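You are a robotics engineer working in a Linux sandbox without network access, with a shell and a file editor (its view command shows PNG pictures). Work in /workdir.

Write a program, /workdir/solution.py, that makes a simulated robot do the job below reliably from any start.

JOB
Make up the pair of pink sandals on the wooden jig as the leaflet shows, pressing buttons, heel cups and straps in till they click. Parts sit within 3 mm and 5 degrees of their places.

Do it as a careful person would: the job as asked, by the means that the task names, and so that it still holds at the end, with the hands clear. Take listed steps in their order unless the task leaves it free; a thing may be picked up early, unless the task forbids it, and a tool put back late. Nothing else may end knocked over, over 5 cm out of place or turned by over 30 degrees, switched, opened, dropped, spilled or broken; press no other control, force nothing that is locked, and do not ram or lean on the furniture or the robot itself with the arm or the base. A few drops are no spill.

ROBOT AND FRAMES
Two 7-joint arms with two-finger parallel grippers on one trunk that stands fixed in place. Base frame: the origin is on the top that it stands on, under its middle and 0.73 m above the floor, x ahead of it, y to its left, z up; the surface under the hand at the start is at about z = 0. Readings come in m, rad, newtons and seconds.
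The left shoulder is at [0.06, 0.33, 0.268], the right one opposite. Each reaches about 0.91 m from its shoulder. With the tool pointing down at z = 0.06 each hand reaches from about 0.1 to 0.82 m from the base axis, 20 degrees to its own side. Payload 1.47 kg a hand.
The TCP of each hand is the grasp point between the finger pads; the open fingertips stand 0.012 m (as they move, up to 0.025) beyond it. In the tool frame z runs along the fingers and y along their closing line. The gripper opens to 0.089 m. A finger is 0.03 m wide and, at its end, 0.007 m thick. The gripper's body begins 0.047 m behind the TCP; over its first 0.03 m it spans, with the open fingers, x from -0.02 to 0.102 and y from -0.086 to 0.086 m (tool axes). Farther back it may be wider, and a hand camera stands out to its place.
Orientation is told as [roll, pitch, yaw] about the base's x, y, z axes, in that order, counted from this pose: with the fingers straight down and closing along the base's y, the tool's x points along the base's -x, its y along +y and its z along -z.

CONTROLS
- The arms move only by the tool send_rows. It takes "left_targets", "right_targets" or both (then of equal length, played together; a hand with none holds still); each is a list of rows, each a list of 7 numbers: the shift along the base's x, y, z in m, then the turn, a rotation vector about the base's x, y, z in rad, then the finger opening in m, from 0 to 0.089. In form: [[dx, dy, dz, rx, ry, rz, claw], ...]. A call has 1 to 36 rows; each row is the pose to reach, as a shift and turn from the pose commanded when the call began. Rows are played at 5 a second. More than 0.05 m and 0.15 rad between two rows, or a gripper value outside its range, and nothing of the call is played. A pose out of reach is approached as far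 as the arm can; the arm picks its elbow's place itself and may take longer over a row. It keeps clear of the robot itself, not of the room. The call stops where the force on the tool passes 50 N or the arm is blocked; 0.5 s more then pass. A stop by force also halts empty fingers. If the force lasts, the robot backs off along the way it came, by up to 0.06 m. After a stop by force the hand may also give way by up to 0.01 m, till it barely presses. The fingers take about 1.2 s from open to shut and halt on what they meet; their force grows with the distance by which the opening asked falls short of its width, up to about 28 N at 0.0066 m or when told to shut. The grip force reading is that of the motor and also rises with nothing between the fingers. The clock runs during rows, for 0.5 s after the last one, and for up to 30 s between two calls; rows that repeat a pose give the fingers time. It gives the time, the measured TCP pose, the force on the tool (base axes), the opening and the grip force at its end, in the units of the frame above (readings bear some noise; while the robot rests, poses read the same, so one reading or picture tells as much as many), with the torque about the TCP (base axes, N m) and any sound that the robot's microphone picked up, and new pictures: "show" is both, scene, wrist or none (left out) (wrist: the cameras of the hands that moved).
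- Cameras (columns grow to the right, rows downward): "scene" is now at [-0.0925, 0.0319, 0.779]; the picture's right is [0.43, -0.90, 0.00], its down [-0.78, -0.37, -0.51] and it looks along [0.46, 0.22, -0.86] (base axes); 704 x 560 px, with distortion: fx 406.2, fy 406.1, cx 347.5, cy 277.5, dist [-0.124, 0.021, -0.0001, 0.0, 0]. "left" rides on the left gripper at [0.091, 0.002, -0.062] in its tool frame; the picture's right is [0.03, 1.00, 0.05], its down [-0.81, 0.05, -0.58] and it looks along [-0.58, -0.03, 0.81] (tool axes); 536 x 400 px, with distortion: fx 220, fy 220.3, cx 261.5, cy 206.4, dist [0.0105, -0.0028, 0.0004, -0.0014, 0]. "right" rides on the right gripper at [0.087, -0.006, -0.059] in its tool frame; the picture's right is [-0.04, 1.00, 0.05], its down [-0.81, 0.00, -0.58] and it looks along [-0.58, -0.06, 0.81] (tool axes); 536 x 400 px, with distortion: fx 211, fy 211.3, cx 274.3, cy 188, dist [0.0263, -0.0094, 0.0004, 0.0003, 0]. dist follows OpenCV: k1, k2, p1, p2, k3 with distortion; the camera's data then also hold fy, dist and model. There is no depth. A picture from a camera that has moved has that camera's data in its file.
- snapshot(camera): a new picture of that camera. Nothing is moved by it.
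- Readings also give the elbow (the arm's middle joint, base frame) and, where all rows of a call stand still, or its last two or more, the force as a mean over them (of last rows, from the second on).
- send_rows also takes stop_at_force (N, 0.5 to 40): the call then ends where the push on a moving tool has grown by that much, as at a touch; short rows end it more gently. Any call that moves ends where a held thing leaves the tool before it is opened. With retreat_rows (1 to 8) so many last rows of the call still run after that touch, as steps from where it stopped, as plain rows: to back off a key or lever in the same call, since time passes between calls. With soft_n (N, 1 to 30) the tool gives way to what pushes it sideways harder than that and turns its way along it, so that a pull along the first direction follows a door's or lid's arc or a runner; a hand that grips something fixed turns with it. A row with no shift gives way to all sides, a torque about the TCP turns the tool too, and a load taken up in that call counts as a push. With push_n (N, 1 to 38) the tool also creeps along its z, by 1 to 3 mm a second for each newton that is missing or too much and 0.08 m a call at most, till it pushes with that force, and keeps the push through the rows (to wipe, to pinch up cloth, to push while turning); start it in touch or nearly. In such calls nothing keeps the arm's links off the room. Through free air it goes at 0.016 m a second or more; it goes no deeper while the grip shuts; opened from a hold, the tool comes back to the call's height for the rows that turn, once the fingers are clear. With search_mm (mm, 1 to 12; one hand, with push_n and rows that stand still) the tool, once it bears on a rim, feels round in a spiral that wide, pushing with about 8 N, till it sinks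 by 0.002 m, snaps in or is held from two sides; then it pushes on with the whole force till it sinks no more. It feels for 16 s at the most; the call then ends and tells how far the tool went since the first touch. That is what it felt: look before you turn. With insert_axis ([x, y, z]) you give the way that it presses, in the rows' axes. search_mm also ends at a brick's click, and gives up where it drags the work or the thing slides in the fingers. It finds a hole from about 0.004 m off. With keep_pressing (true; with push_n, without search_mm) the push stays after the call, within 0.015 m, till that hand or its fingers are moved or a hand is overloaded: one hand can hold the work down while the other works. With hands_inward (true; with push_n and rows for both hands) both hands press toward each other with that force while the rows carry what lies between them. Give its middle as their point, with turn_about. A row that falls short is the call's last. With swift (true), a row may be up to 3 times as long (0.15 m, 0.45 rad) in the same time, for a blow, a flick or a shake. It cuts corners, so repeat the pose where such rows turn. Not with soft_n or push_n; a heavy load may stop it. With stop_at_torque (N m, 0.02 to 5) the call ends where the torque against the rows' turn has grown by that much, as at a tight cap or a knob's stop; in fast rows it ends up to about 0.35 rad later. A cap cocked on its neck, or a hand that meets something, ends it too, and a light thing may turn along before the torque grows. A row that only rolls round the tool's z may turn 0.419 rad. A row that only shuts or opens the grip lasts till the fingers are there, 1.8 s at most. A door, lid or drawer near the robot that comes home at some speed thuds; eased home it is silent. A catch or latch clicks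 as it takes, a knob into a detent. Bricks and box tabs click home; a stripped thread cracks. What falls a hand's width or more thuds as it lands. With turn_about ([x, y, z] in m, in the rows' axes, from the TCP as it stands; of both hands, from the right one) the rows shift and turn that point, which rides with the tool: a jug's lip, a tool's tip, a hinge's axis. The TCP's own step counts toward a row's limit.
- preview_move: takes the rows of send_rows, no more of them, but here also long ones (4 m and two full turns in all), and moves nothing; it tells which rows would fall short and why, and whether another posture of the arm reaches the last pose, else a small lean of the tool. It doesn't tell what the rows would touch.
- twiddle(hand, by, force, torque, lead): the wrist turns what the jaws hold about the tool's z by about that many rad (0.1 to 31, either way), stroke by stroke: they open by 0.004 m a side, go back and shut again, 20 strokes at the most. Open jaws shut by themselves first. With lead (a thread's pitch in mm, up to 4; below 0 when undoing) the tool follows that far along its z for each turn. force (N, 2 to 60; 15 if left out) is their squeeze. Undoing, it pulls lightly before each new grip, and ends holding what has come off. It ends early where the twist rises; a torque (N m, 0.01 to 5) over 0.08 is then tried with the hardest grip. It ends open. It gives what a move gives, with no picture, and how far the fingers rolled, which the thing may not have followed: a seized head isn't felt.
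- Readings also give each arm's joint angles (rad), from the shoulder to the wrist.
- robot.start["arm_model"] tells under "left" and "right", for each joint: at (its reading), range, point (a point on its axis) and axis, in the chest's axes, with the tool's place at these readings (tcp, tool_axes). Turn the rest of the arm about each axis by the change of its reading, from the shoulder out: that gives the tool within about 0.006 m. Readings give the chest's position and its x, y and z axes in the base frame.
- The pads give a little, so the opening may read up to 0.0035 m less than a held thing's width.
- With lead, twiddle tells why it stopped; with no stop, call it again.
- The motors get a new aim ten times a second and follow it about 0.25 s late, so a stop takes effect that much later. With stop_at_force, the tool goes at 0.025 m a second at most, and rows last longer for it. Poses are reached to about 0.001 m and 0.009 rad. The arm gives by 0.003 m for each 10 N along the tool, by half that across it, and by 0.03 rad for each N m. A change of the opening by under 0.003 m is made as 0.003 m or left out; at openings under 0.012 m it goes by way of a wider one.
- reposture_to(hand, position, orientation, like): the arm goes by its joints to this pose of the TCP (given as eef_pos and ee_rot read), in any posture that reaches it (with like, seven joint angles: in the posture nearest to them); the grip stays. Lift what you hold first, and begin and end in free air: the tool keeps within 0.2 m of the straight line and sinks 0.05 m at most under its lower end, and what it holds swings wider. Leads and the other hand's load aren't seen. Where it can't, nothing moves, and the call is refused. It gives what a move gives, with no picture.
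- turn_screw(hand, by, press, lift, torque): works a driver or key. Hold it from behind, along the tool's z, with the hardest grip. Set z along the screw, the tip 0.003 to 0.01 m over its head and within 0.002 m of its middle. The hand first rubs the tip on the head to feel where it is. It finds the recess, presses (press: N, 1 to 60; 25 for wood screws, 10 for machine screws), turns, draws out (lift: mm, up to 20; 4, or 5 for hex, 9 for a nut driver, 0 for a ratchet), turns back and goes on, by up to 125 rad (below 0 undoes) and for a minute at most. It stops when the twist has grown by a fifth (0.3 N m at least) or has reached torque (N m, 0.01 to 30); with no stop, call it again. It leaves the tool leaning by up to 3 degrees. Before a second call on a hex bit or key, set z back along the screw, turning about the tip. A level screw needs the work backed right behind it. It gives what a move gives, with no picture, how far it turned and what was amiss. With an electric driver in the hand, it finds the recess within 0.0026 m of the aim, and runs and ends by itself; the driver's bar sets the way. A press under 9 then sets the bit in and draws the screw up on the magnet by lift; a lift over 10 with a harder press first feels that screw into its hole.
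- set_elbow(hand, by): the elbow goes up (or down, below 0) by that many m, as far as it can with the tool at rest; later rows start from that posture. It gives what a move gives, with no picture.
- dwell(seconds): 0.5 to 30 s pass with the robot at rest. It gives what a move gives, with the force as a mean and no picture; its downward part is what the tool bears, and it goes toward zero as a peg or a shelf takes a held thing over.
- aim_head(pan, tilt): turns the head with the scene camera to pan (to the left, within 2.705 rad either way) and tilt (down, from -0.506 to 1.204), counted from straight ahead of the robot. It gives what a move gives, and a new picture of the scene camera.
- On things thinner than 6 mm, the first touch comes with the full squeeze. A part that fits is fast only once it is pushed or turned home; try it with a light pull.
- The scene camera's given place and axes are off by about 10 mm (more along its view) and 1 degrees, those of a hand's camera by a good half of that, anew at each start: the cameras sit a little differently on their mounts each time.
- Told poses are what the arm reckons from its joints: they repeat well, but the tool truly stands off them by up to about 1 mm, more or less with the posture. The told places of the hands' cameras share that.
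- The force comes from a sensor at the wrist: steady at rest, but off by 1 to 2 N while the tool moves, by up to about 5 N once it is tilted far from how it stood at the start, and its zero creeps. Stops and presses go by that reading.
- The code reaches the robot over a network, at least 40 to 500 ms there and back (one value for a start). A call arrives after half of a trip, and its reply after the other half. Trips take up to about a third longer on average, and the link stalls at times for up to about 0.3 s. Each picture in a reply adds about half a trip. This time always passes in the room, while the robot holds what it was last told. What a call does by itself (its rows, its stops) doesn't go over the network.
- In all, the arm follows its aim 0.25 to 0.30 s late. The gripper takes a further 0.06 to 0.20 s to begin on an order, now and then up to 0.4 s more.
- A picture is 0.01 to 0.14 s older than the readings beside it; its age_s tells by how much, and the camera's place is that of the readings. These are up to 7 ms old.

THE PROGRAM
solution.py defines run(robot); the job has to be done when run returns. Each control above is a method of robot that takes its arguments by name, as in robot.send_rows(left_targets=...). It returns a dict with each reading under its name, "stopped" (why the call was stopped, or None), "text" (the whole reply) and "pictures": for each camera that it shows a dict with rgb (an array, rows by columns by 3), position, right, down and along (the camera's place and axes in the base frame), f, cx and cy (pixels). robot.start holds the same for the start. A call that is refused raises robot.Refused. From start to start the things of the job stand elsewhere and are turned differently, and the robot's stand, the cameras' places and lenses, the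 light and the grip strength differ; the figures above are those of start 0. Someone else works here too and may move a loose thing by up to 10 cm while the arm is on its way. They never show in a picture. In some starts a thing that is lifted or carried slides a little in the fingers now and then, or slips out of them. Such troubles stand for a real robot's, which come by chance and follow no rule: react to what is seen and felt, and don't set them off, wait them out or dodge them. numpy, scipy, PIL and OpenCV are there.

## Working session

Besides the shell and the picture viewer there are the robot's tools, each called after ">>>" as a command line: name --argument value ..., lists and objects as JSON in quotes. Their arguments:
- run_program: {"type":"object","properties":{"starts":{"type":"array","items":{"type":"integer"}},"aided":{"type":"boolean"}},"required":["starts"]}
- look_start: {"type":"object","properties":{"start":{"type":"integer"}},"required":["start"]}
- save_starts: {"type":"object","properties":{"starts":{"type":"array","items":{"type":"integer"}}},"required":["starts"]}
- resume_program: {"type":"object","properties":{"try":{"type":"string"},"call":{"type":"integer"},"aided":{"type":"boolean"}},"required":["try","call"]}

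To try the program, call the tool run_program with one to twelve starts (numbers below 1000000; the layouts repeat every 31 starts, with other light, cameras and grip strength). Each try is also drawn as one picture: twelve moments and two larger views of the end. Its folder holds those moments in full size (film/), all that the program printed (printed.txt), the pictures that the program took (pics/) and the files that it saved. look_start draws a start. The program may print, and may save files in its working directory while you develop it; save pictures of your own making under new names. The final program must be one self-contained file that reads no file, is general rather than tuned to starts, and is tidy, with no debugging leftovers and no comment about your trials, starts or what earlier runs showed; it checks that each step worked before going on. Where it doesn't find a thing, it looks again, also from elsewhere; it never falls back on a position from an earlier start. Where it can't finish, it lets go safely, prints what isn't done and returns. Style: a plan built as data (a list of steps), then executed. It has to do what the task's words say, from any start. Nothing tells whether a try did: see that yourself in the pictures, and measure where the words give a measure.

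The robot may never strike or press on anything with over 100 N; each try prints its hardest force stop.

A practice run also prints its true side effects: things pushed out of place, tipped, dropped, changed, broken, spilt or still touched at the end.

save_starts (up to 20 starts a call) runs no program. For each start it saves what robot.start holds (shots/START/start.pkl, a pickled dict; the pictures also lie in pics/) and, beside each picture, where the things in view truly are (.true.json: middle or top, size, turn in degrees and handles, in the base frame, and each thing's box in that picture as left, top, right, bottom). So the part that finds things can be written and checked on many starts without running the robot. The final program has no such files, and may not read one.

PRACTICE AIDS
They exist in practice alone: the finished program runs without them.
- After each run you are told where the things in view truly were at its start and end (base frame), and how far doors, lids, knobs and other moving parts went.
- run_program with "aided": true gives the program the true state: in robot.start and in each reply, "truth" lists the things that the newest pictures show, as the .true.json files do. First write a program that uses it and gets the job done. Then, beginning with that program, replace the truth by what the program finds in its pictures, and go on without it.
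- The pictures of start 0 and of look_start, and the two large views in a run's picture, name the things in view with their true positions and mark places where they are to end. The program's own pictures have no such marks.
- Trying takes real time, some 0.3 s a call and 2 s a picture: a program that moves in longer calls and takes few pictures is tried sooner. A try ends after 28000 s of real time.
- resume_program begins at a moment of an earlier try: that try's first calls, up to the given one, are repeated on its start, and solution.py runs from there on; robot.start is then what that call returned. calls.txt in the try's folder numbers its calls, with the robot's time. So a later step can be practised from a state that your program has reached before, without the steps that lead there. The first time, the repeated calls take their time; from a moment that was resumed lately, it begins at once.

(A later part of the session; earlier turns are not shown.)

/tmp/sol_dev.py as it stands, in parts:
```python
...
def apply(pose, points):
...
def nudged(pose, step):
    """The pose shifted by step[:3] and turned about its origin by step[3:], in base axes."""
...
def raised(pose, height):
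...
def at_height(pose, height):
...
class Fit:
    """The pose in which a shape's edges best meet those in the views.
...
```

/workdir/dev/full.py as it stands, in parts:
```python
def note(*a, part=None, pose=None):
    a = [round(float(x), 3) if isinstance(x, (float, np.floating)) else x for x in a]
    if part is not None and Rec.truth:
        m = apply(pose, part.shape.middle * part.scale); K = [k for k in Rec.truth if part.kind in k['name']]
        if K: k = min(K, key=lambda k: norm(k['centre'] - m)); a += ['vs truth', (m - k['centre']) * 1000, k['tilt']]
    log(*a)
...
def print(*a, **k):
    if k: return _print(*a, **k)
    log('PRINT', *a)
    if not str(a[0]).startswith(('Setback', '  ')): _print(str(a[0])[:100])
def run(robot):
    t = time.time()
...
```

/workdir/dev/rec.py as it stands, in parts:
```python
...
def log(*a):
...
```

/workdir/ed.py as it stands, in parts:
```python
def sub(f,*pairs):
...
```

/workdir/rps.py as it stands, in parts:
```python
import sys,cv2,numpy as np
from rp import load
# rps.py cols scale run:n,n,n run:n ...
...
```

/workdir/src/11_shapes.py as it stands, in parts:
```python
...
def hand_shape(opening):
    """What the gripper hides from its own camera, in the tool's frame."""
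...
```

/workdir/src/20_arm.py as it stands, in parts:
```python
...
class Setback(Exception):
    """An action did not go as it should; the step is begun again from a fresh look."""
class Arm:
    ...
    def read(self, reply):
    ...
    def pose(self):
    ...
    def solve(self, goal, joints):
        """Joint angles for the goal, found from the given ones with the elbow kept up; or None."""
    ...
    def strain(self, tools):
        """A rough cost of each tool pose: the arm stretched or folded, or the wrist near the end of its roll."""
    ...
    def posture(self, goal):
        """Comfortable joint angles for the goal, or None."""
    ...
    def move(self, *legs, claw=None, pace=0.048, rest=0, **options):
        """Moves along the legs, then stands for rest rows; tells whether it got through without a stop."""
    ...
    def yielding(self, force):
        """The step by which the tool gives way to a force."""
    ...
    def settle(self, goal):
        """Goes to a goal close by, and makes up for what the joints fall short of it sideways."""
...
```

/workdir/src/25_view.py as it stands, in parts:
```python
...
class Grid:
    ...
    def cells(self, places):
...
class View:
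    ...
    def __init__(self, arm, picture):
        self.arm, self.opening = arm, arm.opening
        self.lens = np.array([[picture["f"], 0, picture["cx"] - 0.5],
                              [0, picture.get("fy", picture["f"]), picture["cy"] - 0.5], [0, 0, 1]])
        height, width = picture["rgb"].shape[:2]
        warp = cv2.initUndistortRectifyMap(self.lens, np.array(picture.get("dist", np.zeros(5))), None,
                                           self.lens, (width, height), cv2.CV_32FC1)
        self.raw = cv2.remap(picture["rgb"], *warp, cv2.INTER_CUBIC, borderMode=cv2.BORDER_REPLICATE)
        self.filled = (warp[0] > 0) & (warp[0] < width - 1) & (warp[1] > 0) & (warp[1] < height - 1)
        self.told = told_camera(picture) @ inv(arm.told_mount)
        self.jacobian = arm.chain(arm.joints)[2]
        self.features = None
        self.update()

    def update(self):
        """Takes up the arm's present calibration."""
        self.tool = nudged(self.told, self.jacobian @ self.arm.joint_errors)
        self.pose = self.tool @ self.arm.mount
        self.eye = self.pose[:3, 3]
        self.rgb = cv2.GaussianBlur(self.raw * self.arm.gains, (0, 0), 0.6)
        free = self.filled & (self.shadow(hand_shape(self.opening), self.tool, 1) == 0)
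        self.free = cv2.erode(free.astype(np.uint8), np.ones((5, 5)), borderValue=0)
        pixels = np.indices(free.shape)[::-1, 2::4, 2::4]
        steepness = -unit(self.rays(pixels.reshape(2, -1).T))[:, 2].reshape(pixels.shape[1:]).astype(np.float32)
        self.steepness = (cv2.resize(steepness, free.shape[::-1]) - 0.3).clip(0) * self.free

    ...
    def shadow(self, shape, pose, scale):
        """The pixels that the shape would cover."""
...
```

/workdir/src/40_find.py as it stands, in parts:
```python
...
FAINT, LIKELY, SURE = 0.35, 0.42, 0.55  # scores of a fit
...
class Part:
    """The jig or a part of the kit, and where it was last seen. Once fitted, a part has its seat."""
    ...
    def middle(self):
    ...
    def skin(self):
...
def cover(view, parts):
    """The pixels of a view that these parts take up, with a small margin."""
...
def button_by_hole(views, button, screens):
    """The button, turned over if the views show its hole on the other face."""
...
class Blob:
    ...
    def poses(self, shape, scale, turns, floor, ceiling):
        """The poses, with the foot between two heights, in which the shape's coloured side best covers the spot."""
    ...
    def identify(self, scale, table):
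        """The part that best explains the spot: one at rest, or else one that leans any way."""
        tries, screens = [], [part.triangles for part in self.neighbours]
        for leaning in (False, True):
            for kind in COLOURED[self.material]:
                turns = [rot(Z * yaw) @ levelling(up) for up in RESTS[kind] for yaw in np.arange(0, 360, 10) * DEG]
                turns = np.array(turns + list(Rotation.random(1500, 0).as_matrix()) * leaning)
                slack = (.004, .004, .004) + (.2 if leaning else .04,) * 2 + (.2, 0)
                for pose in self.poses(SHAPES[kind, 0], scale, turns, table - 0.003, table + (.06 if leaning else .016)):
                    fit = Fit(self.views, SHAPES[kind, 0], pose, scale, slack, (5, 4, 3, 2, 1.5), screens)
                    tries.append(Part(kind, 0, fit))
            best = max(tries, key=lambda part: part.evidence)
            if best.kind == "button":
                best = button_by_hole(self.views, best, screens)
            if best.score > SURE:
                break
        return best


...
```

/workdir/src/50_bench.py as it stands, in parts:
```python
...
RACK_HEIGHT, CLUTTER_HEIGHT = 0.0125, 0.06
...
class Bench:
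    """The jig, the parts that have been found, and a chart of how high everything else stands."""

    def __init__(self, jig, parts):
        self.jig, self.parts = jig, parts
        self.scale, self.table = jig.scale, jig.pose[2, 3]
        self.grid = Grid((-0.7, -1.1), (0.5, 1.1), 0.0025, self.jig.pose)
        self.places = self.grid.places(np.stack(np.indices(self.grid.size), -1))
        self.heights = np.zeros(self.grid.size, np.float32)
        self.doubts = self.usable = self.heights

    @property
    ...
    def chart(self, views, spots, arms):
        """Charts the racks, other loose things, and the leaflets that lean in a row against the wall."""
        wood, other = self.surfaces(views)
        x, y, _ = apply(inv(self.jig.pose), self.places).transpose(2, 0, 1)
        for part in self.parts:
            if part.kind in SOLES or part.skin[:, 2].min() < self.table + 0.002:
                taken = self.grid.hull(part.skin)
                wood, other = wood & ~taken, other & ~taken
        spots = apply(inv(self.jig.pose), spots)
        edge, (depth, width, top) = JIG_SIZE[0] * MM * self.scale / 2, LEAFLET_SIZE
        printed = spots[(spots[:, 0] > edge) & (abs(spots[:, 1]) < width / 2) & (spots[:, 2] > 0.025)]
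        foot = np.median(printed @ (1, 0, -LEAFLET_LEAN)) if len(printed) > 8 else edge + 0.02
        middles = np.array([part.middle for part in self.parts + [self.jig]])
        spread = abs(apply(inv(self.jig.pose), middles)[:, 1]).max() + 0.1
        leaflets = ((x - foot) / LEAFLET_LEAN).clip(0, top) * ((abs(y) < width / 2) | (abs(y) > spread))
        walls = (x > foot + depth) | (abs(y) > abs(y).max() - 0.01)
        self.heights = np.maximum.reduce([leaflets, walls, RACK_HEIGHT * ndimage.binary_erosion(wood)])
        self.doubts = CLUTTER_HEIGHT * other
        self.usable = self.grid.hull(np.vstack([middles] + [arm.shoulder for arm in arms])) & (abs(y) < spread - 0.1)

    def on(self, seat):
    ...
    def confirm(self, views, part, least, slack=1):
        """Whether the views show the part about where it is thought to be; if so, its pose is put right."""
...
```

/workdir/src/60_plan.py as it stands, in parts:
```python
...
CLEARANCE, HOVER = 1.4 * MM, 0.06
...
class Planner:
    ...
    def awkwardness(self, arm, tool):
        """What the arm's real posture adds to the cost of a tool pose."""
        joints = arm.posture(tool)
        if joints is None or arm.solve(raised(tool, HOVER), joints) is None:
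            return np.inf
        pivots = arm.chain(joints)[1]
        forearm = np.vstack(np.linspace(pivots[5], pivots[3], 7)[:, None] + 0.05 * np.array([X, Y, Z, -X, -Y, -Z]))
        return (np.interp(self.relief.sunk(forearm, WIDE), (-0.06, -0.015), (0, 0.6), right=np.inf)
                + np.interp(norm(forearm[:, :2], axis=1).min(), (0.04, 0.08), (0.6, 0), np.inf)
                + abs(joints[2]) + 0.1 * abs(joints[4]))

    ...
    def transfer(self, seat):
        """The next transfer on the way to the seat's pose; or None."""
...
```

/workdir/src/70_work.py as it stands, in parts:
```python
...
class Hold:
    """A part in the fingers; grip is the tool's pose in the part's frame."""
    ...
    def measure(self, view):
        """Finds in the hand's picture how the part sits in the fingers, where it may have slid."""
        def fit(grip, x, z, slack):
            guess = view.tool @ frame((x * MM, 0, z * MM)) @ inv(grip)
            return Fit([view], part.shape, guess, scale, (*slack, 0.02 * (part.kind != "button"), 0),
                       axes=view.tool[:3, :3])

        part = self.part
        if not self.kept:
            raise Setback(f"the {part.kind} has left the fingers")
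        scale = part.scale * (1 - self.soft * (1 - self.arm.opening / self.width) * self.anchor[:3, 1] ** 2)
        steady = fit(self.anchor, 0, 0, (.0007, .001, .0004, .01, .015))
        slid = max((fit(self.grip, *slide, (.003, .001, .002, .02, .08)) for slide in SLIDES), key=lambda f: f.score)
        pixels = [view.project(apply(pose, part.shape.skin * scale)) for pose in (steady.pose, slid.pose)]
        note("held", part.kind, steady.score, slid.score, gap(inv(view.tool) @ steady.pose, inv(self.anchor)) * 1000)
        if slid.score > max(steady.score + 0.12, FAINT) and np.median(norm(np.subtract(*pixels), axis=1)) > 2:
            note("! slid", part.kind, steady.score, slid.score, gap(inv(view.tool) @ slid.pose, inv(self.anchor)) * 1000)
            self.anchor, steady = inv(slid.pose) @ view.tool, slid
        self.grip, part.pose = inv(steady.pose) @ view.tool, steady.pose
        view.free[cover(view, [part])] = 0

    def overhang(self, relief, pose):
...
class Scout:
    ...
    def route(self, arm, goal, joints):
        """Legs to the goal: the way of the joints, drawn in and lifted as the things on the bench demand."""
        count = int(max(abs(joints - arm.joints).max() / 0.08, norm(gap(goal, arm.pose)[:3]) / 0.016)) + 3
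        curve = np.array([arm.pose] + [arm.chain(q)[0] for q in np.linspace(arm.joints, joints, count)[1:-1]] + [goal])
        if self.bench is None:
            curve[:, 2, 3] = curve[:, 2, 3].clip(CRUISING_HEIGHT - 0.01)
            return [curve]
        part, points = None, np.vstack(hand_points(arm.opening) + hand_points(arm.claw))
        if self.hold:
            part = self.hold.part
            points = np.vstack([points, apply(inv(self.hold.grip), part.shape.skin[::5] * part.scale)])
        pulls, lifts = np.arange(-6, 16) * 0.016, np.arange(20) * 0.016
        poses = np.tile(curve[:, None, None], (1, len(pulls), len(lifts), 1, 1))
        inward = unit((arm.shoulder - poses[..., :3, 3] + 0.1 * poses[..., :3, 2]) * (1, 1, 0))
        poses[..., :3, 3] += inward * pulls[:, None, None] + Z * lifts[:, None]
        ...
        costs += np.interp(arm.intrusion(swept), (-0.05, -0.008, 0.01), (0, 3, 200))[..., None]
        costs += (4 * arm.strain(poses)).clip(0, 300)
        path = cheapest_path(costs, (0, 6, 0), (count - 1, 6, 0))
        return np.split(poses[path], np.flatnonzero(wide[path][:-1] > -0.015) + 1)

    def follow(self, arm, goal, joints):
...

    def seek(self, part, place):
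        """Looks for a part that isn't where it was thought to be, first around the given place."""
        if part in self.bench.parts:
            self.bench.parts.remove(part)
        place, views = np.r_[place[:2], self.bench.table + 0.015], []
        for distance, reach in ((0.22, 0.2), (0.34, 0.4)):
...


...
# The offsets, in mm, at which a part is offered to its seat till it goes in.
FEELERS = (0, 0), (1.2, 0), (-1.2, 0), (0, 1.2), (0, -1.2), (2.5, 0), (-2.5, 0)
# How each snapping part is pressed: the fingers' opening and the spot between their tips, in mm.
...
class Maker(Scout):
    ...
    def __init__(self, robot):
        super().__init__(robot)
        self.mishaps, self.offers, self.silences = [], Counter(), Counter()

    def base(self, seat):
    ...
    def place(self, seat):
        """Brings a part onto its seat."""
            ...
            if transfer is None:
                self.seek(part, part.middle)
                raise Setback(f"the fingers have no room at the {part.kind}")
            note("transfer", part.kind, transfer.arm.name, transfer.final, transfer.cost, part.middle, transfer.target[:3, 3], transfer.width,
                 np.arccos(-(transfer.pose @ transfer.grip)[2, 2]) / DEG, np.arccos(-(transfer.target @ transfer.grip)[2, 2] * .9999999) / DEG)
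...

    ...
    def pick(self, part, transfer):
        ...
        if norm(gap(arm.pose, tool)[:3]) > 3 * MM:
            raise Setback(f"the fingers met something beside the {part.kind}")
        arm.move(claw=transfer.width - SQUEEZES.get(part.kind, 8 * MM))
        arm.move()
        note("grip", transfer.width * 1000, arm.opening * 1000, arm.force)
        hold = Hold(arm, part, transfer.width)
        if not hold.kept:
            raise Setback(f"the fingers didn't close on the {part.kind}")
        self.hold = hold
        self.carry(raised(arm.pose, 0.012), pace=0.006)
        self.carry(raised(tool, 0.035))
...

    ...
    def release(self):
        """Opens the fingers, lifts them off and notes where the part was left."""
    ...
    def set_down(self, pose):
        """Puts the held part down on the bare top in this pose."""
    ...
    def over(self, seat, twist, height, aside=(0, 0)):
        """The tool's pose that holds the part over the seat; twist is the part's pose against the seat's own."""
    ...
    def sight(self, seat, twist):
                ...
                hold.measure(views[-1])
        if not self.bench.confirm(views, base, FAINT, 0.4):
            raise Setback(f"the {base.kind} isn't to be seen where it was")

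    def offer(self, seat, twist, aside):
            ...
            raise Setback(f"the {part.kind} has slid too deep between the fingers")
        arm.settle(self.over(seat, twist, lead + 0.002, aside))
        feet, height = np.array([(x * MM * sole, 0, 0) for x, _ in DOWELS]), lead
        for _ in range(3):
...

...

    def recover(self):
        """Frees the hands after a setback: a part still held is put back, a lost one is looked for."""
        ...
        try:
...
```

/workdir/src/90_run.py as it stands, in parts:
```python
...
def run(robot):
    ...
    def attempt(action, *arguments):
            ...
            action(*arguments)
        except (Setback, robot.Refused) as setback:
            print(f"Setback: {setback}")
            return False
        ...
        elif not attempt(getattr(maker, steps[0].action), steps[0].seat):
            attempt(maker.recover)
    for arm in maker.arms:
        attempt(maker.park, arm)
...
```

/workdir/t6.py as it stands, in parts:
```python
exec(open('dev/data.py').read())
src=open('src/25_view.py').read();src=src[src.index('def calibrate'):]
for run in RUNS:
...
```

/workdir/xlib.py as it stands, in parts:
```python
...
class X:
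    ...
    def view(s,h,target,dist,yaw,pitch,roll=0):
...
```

```bash
cd /workdir && python - <<'E'
from ed import sub
sub('src/25_view.py','''        self.arm, self.opening = arm, arm.opening
''','''        self.arm, self.hand = arm, hand_shape(arm.opening)
''','''self.shadow(hand_shape(self.opening), self.tool, 1)''','''self.shadow(self.hand, self.tool, 1)''')
sub('src/60_plan.py','''arm.solve(raised(tool, HOVER), joints) is None''','''arm.posture(raised(tool, HOVER)) is None''')
sub('src/50_bench.py','''        self.doubts = self.usable = self.heights
''','''        self.doubts = self.usable = self.hazards = self.heights
''','''        self.doubts = CLUTTER_HEIGHT * other
''','''        self.doubts = CLUTTER_HEIGHT * other
        self.hazards = ndimage.gaussian_filter(1.0 * ((x > foot) | other | (abs(y) > spread)), 0.075 / self.grid.step)
''','''    """The jig, the parts that have been found, and a chart of how high everything else stands."""
''','''    """The jig, the parts that have been found, and a chart of everything else.

    For each cell, the chart has the height of what stands there (heights) or may stand there (doubts),
    whether a part can be put down there (usable), and how likely a dropped one would be lost (hazards).
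    """
''')
sub('src/40_find.py','''            if best.kind == "button":
                best = button_by_hole(self.views, best, screens)
''','''            if best.kind == "button":
                best = button_by_hole(self.views, best, screens)
                if (lift := best.skin[:, 2].min() - table) < 0.007:  # lower than anything that it could lie on
                    best = Part("button", 0, Fit(self.views, best.shape, raised(best.pose, -lift), scale,
                                                 (.004, .004, 0, .02, .02, 0, 0), screens=screens))
''')
sub('src/70_work.py','''                       axes=view.tool[:3, :3])

        part = self.part
        if not self.kept:
            raise Setback(f"the {part.kind} has left the fingers")
''','''                       screens=[apply(view.tool, view.hand.points)[view.hand.faces]], axes=view.tool[:3, :3])

        part = self.part
        if not self.kept:
            raise Setback(f"the {part.kind} has left the fingers")
        free, view.free = view.free, view.filled  # the part shows in front of the fingers, too
''','''        view.free[cover(view, [part])] = 0
''','''        view.free = free * ~cover(view, [part])
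''','''        costs += (4 * arm.strain(poses)).clip(0, 300)
''','''        costs += (4 * arm.strain(poses)).clip(0, 300)
        if self.hold:
            costs += 15 * self.bench.hazards[*np.moveaxis(self.bench.grid.cells(poses[..., :3, 3]), -1, 0)]
''','''    def seek(self, part, place):
        """Looks for a part that isn't where it was thought to be, first around the given place."""
''','''    def seek(self, part):
        """Looks for a part that isn't where it was thought to be, first around that place."""
''','np.r_[place[:2], self.bench.table + 0.015], []','np.r_[part.middle[:2], self.bench.table + 0.015], []',
'FEELERS = (0, 0), (1.2, 0), (-1.2, 0), (0, 1.2), (0, -1.2), (2.5, 0), (-2.5, 0)','FEELERS = (0, 0), (-1, 0), (1, 0), (0, -1), (0, 1), (-2.2, 0), (2.2, 0)',
'''        self.mishaps, self.offers, self.silences = [], Counter(), Counter()
''','''        self.mishaps, self.strays, self.offers, self.silences = [], [], Counter(), Counter()

    def astray(self, part, news):
        """A setback after which the part has to be looked for."""
        self.strays.append(part)
        return Setback(f"the {part.kind} {news}")
''','''                self.seek(part, part.middle)
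                raise Setback(f"the fingers have no room at the {part.kind}")
''','''                raise self.astray(part, "seems to leave no room for the fingers")
''','''            self.seek(part, part.middle)
            raise Setback(f"the {part.kind} wasn't where it was expected")
''','''            raise self.astray(part, "wasn't where it was expected")
''','''            raise Setback(f"the fingers met something beside the {part.kind}")
''','''            raise self.astray(part, "or something beside it stopped the fingers")
''','''        hold = Hold(arm, part, transfer.width)
        if not hold.kept:
            raise Setback(f"the fingers didn't close on the {part.kind}")
        self.hold = hold
''','''        self.hold = Hold(arm, part, transfer.width)
        if not self.hold.kept:
            raise Setback(f"the fingers didn't close on the {part.kind}")
''','''        if not self.bench.confirm(views, base, FAINT, 0.4):
            raise Setback(f"the {base.kind} isn't to be seen where it was")
''','''        bare = base.seat and not any(part.seat and self.base(part.seat) is base for part in self.bench.parts)
        if not self.bench.confirm(views, base, FAINT, 0.4) and bare:
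            raise self.astray(base, "isn't to be seen on its seat")
''','''        arm.settle(self.over(seat, twist, lead + 0.002, aside))
''','''        arm.settle(nudged(self.over(seat, twist, lead + 0.0025, aside), arm.yielding(-Z)))
''','''            self.seek(part, part.middle)
            raise Setback(f"the {part.kind} doesn't sit on its seat")
''','''            raise self.astray(part, "doesn't sit on its seat")
''','''            self.seek(part, part.middle)
            raise Setback(f"the {part.kind} didn't click")
''','''            raise self.astray(part, "didn't click")
''')
s=open('src/70_work.py').read();a=s.index('    def recover(self):')
open('src/70_work.py','w').write(s[:a]+'''    def put_back(self):
        if self.hold and self.hold.kept:
            self.set_down(self.hold.origin)

    def let_go(self):
        """Frees the working hand, with anything that it still holds lowered till it touches."""
        arm = self.busy
        if self.hold:
            if self.hold.kept:
                arm.move(at_height(arm.pose, self.bench.table + 0.03), pace=0.004, stop_at_force=3)
            self.strays.append(self.hold.part)
            self.release()
        elif arm and arm.pose[2, 3] < 0.07:
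            arm.move(raised(arm.pose, 0.05), pace=0.015)

    def seek_strays(self):
        while self.strays:
            self.seek(self.strays.pop())


''')
sub('src/90_run.py','''            attempt(maker.recover)
''','''            for remedy in (maker.put_back, maker.let_go, maker.seek_strays):
                attempt(remedy)
''','''        except (Setback, robot.Refused) as setback:
''','''        except (Setback, robot.Refused, ValueError, IndexError, cv2.error) as setback:
''')
sub('dev/full.py',"    log('PRINT', *a)\n","    log('PRINT', *a)\n    if sys.exc_info()[0] not in (None, Setback): log(traceback.format_exc()[-700:])\n","def note(","import sys\ndef note(")
E
python build.py dev/rec.py dev/full.py
```

```text
1875 lines
names ok True
```

```bash
cd /workdir && ls && wc -l src/* solution.py && cat build.py
```

```text
ba.py
build.py
dev
ed.py
lg.py
log.txt
lst.py
mfit.py
mos.py
pics
rect.py
rp.py
rps.py
runs
shots
solution.py
src
st.py
start0
t1.py
t10.py
t11.py
t12.py
t13.py
t14.py
t15.py
t16.py
t17.py
t18.py
t19.py
t2.py
t20.py
t21.py
t22.py
t23.py
t24.py
t25.py
t25b.py
t3.py
t4.py
t5.py
t6.py
t7.py
t8.py
t9.py
v
xlib.py
    82 src/00_head.py
    69 src/10_mesh.py
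   132 src/11_shapes.py
   198 src/20_arm.py
   175 src/25_view.py
   127 src/30_fit.py
   238 src/40_find.py
   144 src/50_bench.py
   182 src/60_plan.py
   433 src/70_work.py
    50 src/90_run.py
  1875 solution.py
  3705 total
import glob,sys
# build.py [-n MAXPREFIX] [dev files...]
a=sys.argv[1:]; top='99'
if a[:1]==['-n']: top=a[1]; a=a[2:]
s=''.join(open(f).read() for f in sorted(glob.glob('src/*.py')) if f[4:6]<=top).rstrip('\n')+'\n'
for f in a: s+='\n\n'+open(f).read()
open('solution.py','w').write(s); compile(s,'solution.py','exec'); print(s.count('\n'),'lines')
import dis,builtins,types
def walk(c):
    yield c
    for k in c.co_consts:
        if isinstance(k,types.CodeType): yield from walk(k)
code=compile(s,'solution.py','exec'); g={'__name__':'x'}; exec(code,g)
miss={i.argval for c in walk(code) for i in dis.get_instructions(c) if i.opname=='LOAD_GLOBAL' and i.argval not in g and not hasattr(builtins,i.argval)}
print('UNDEFINED',miss) if miss else print('names ok', 'run' in g)
```

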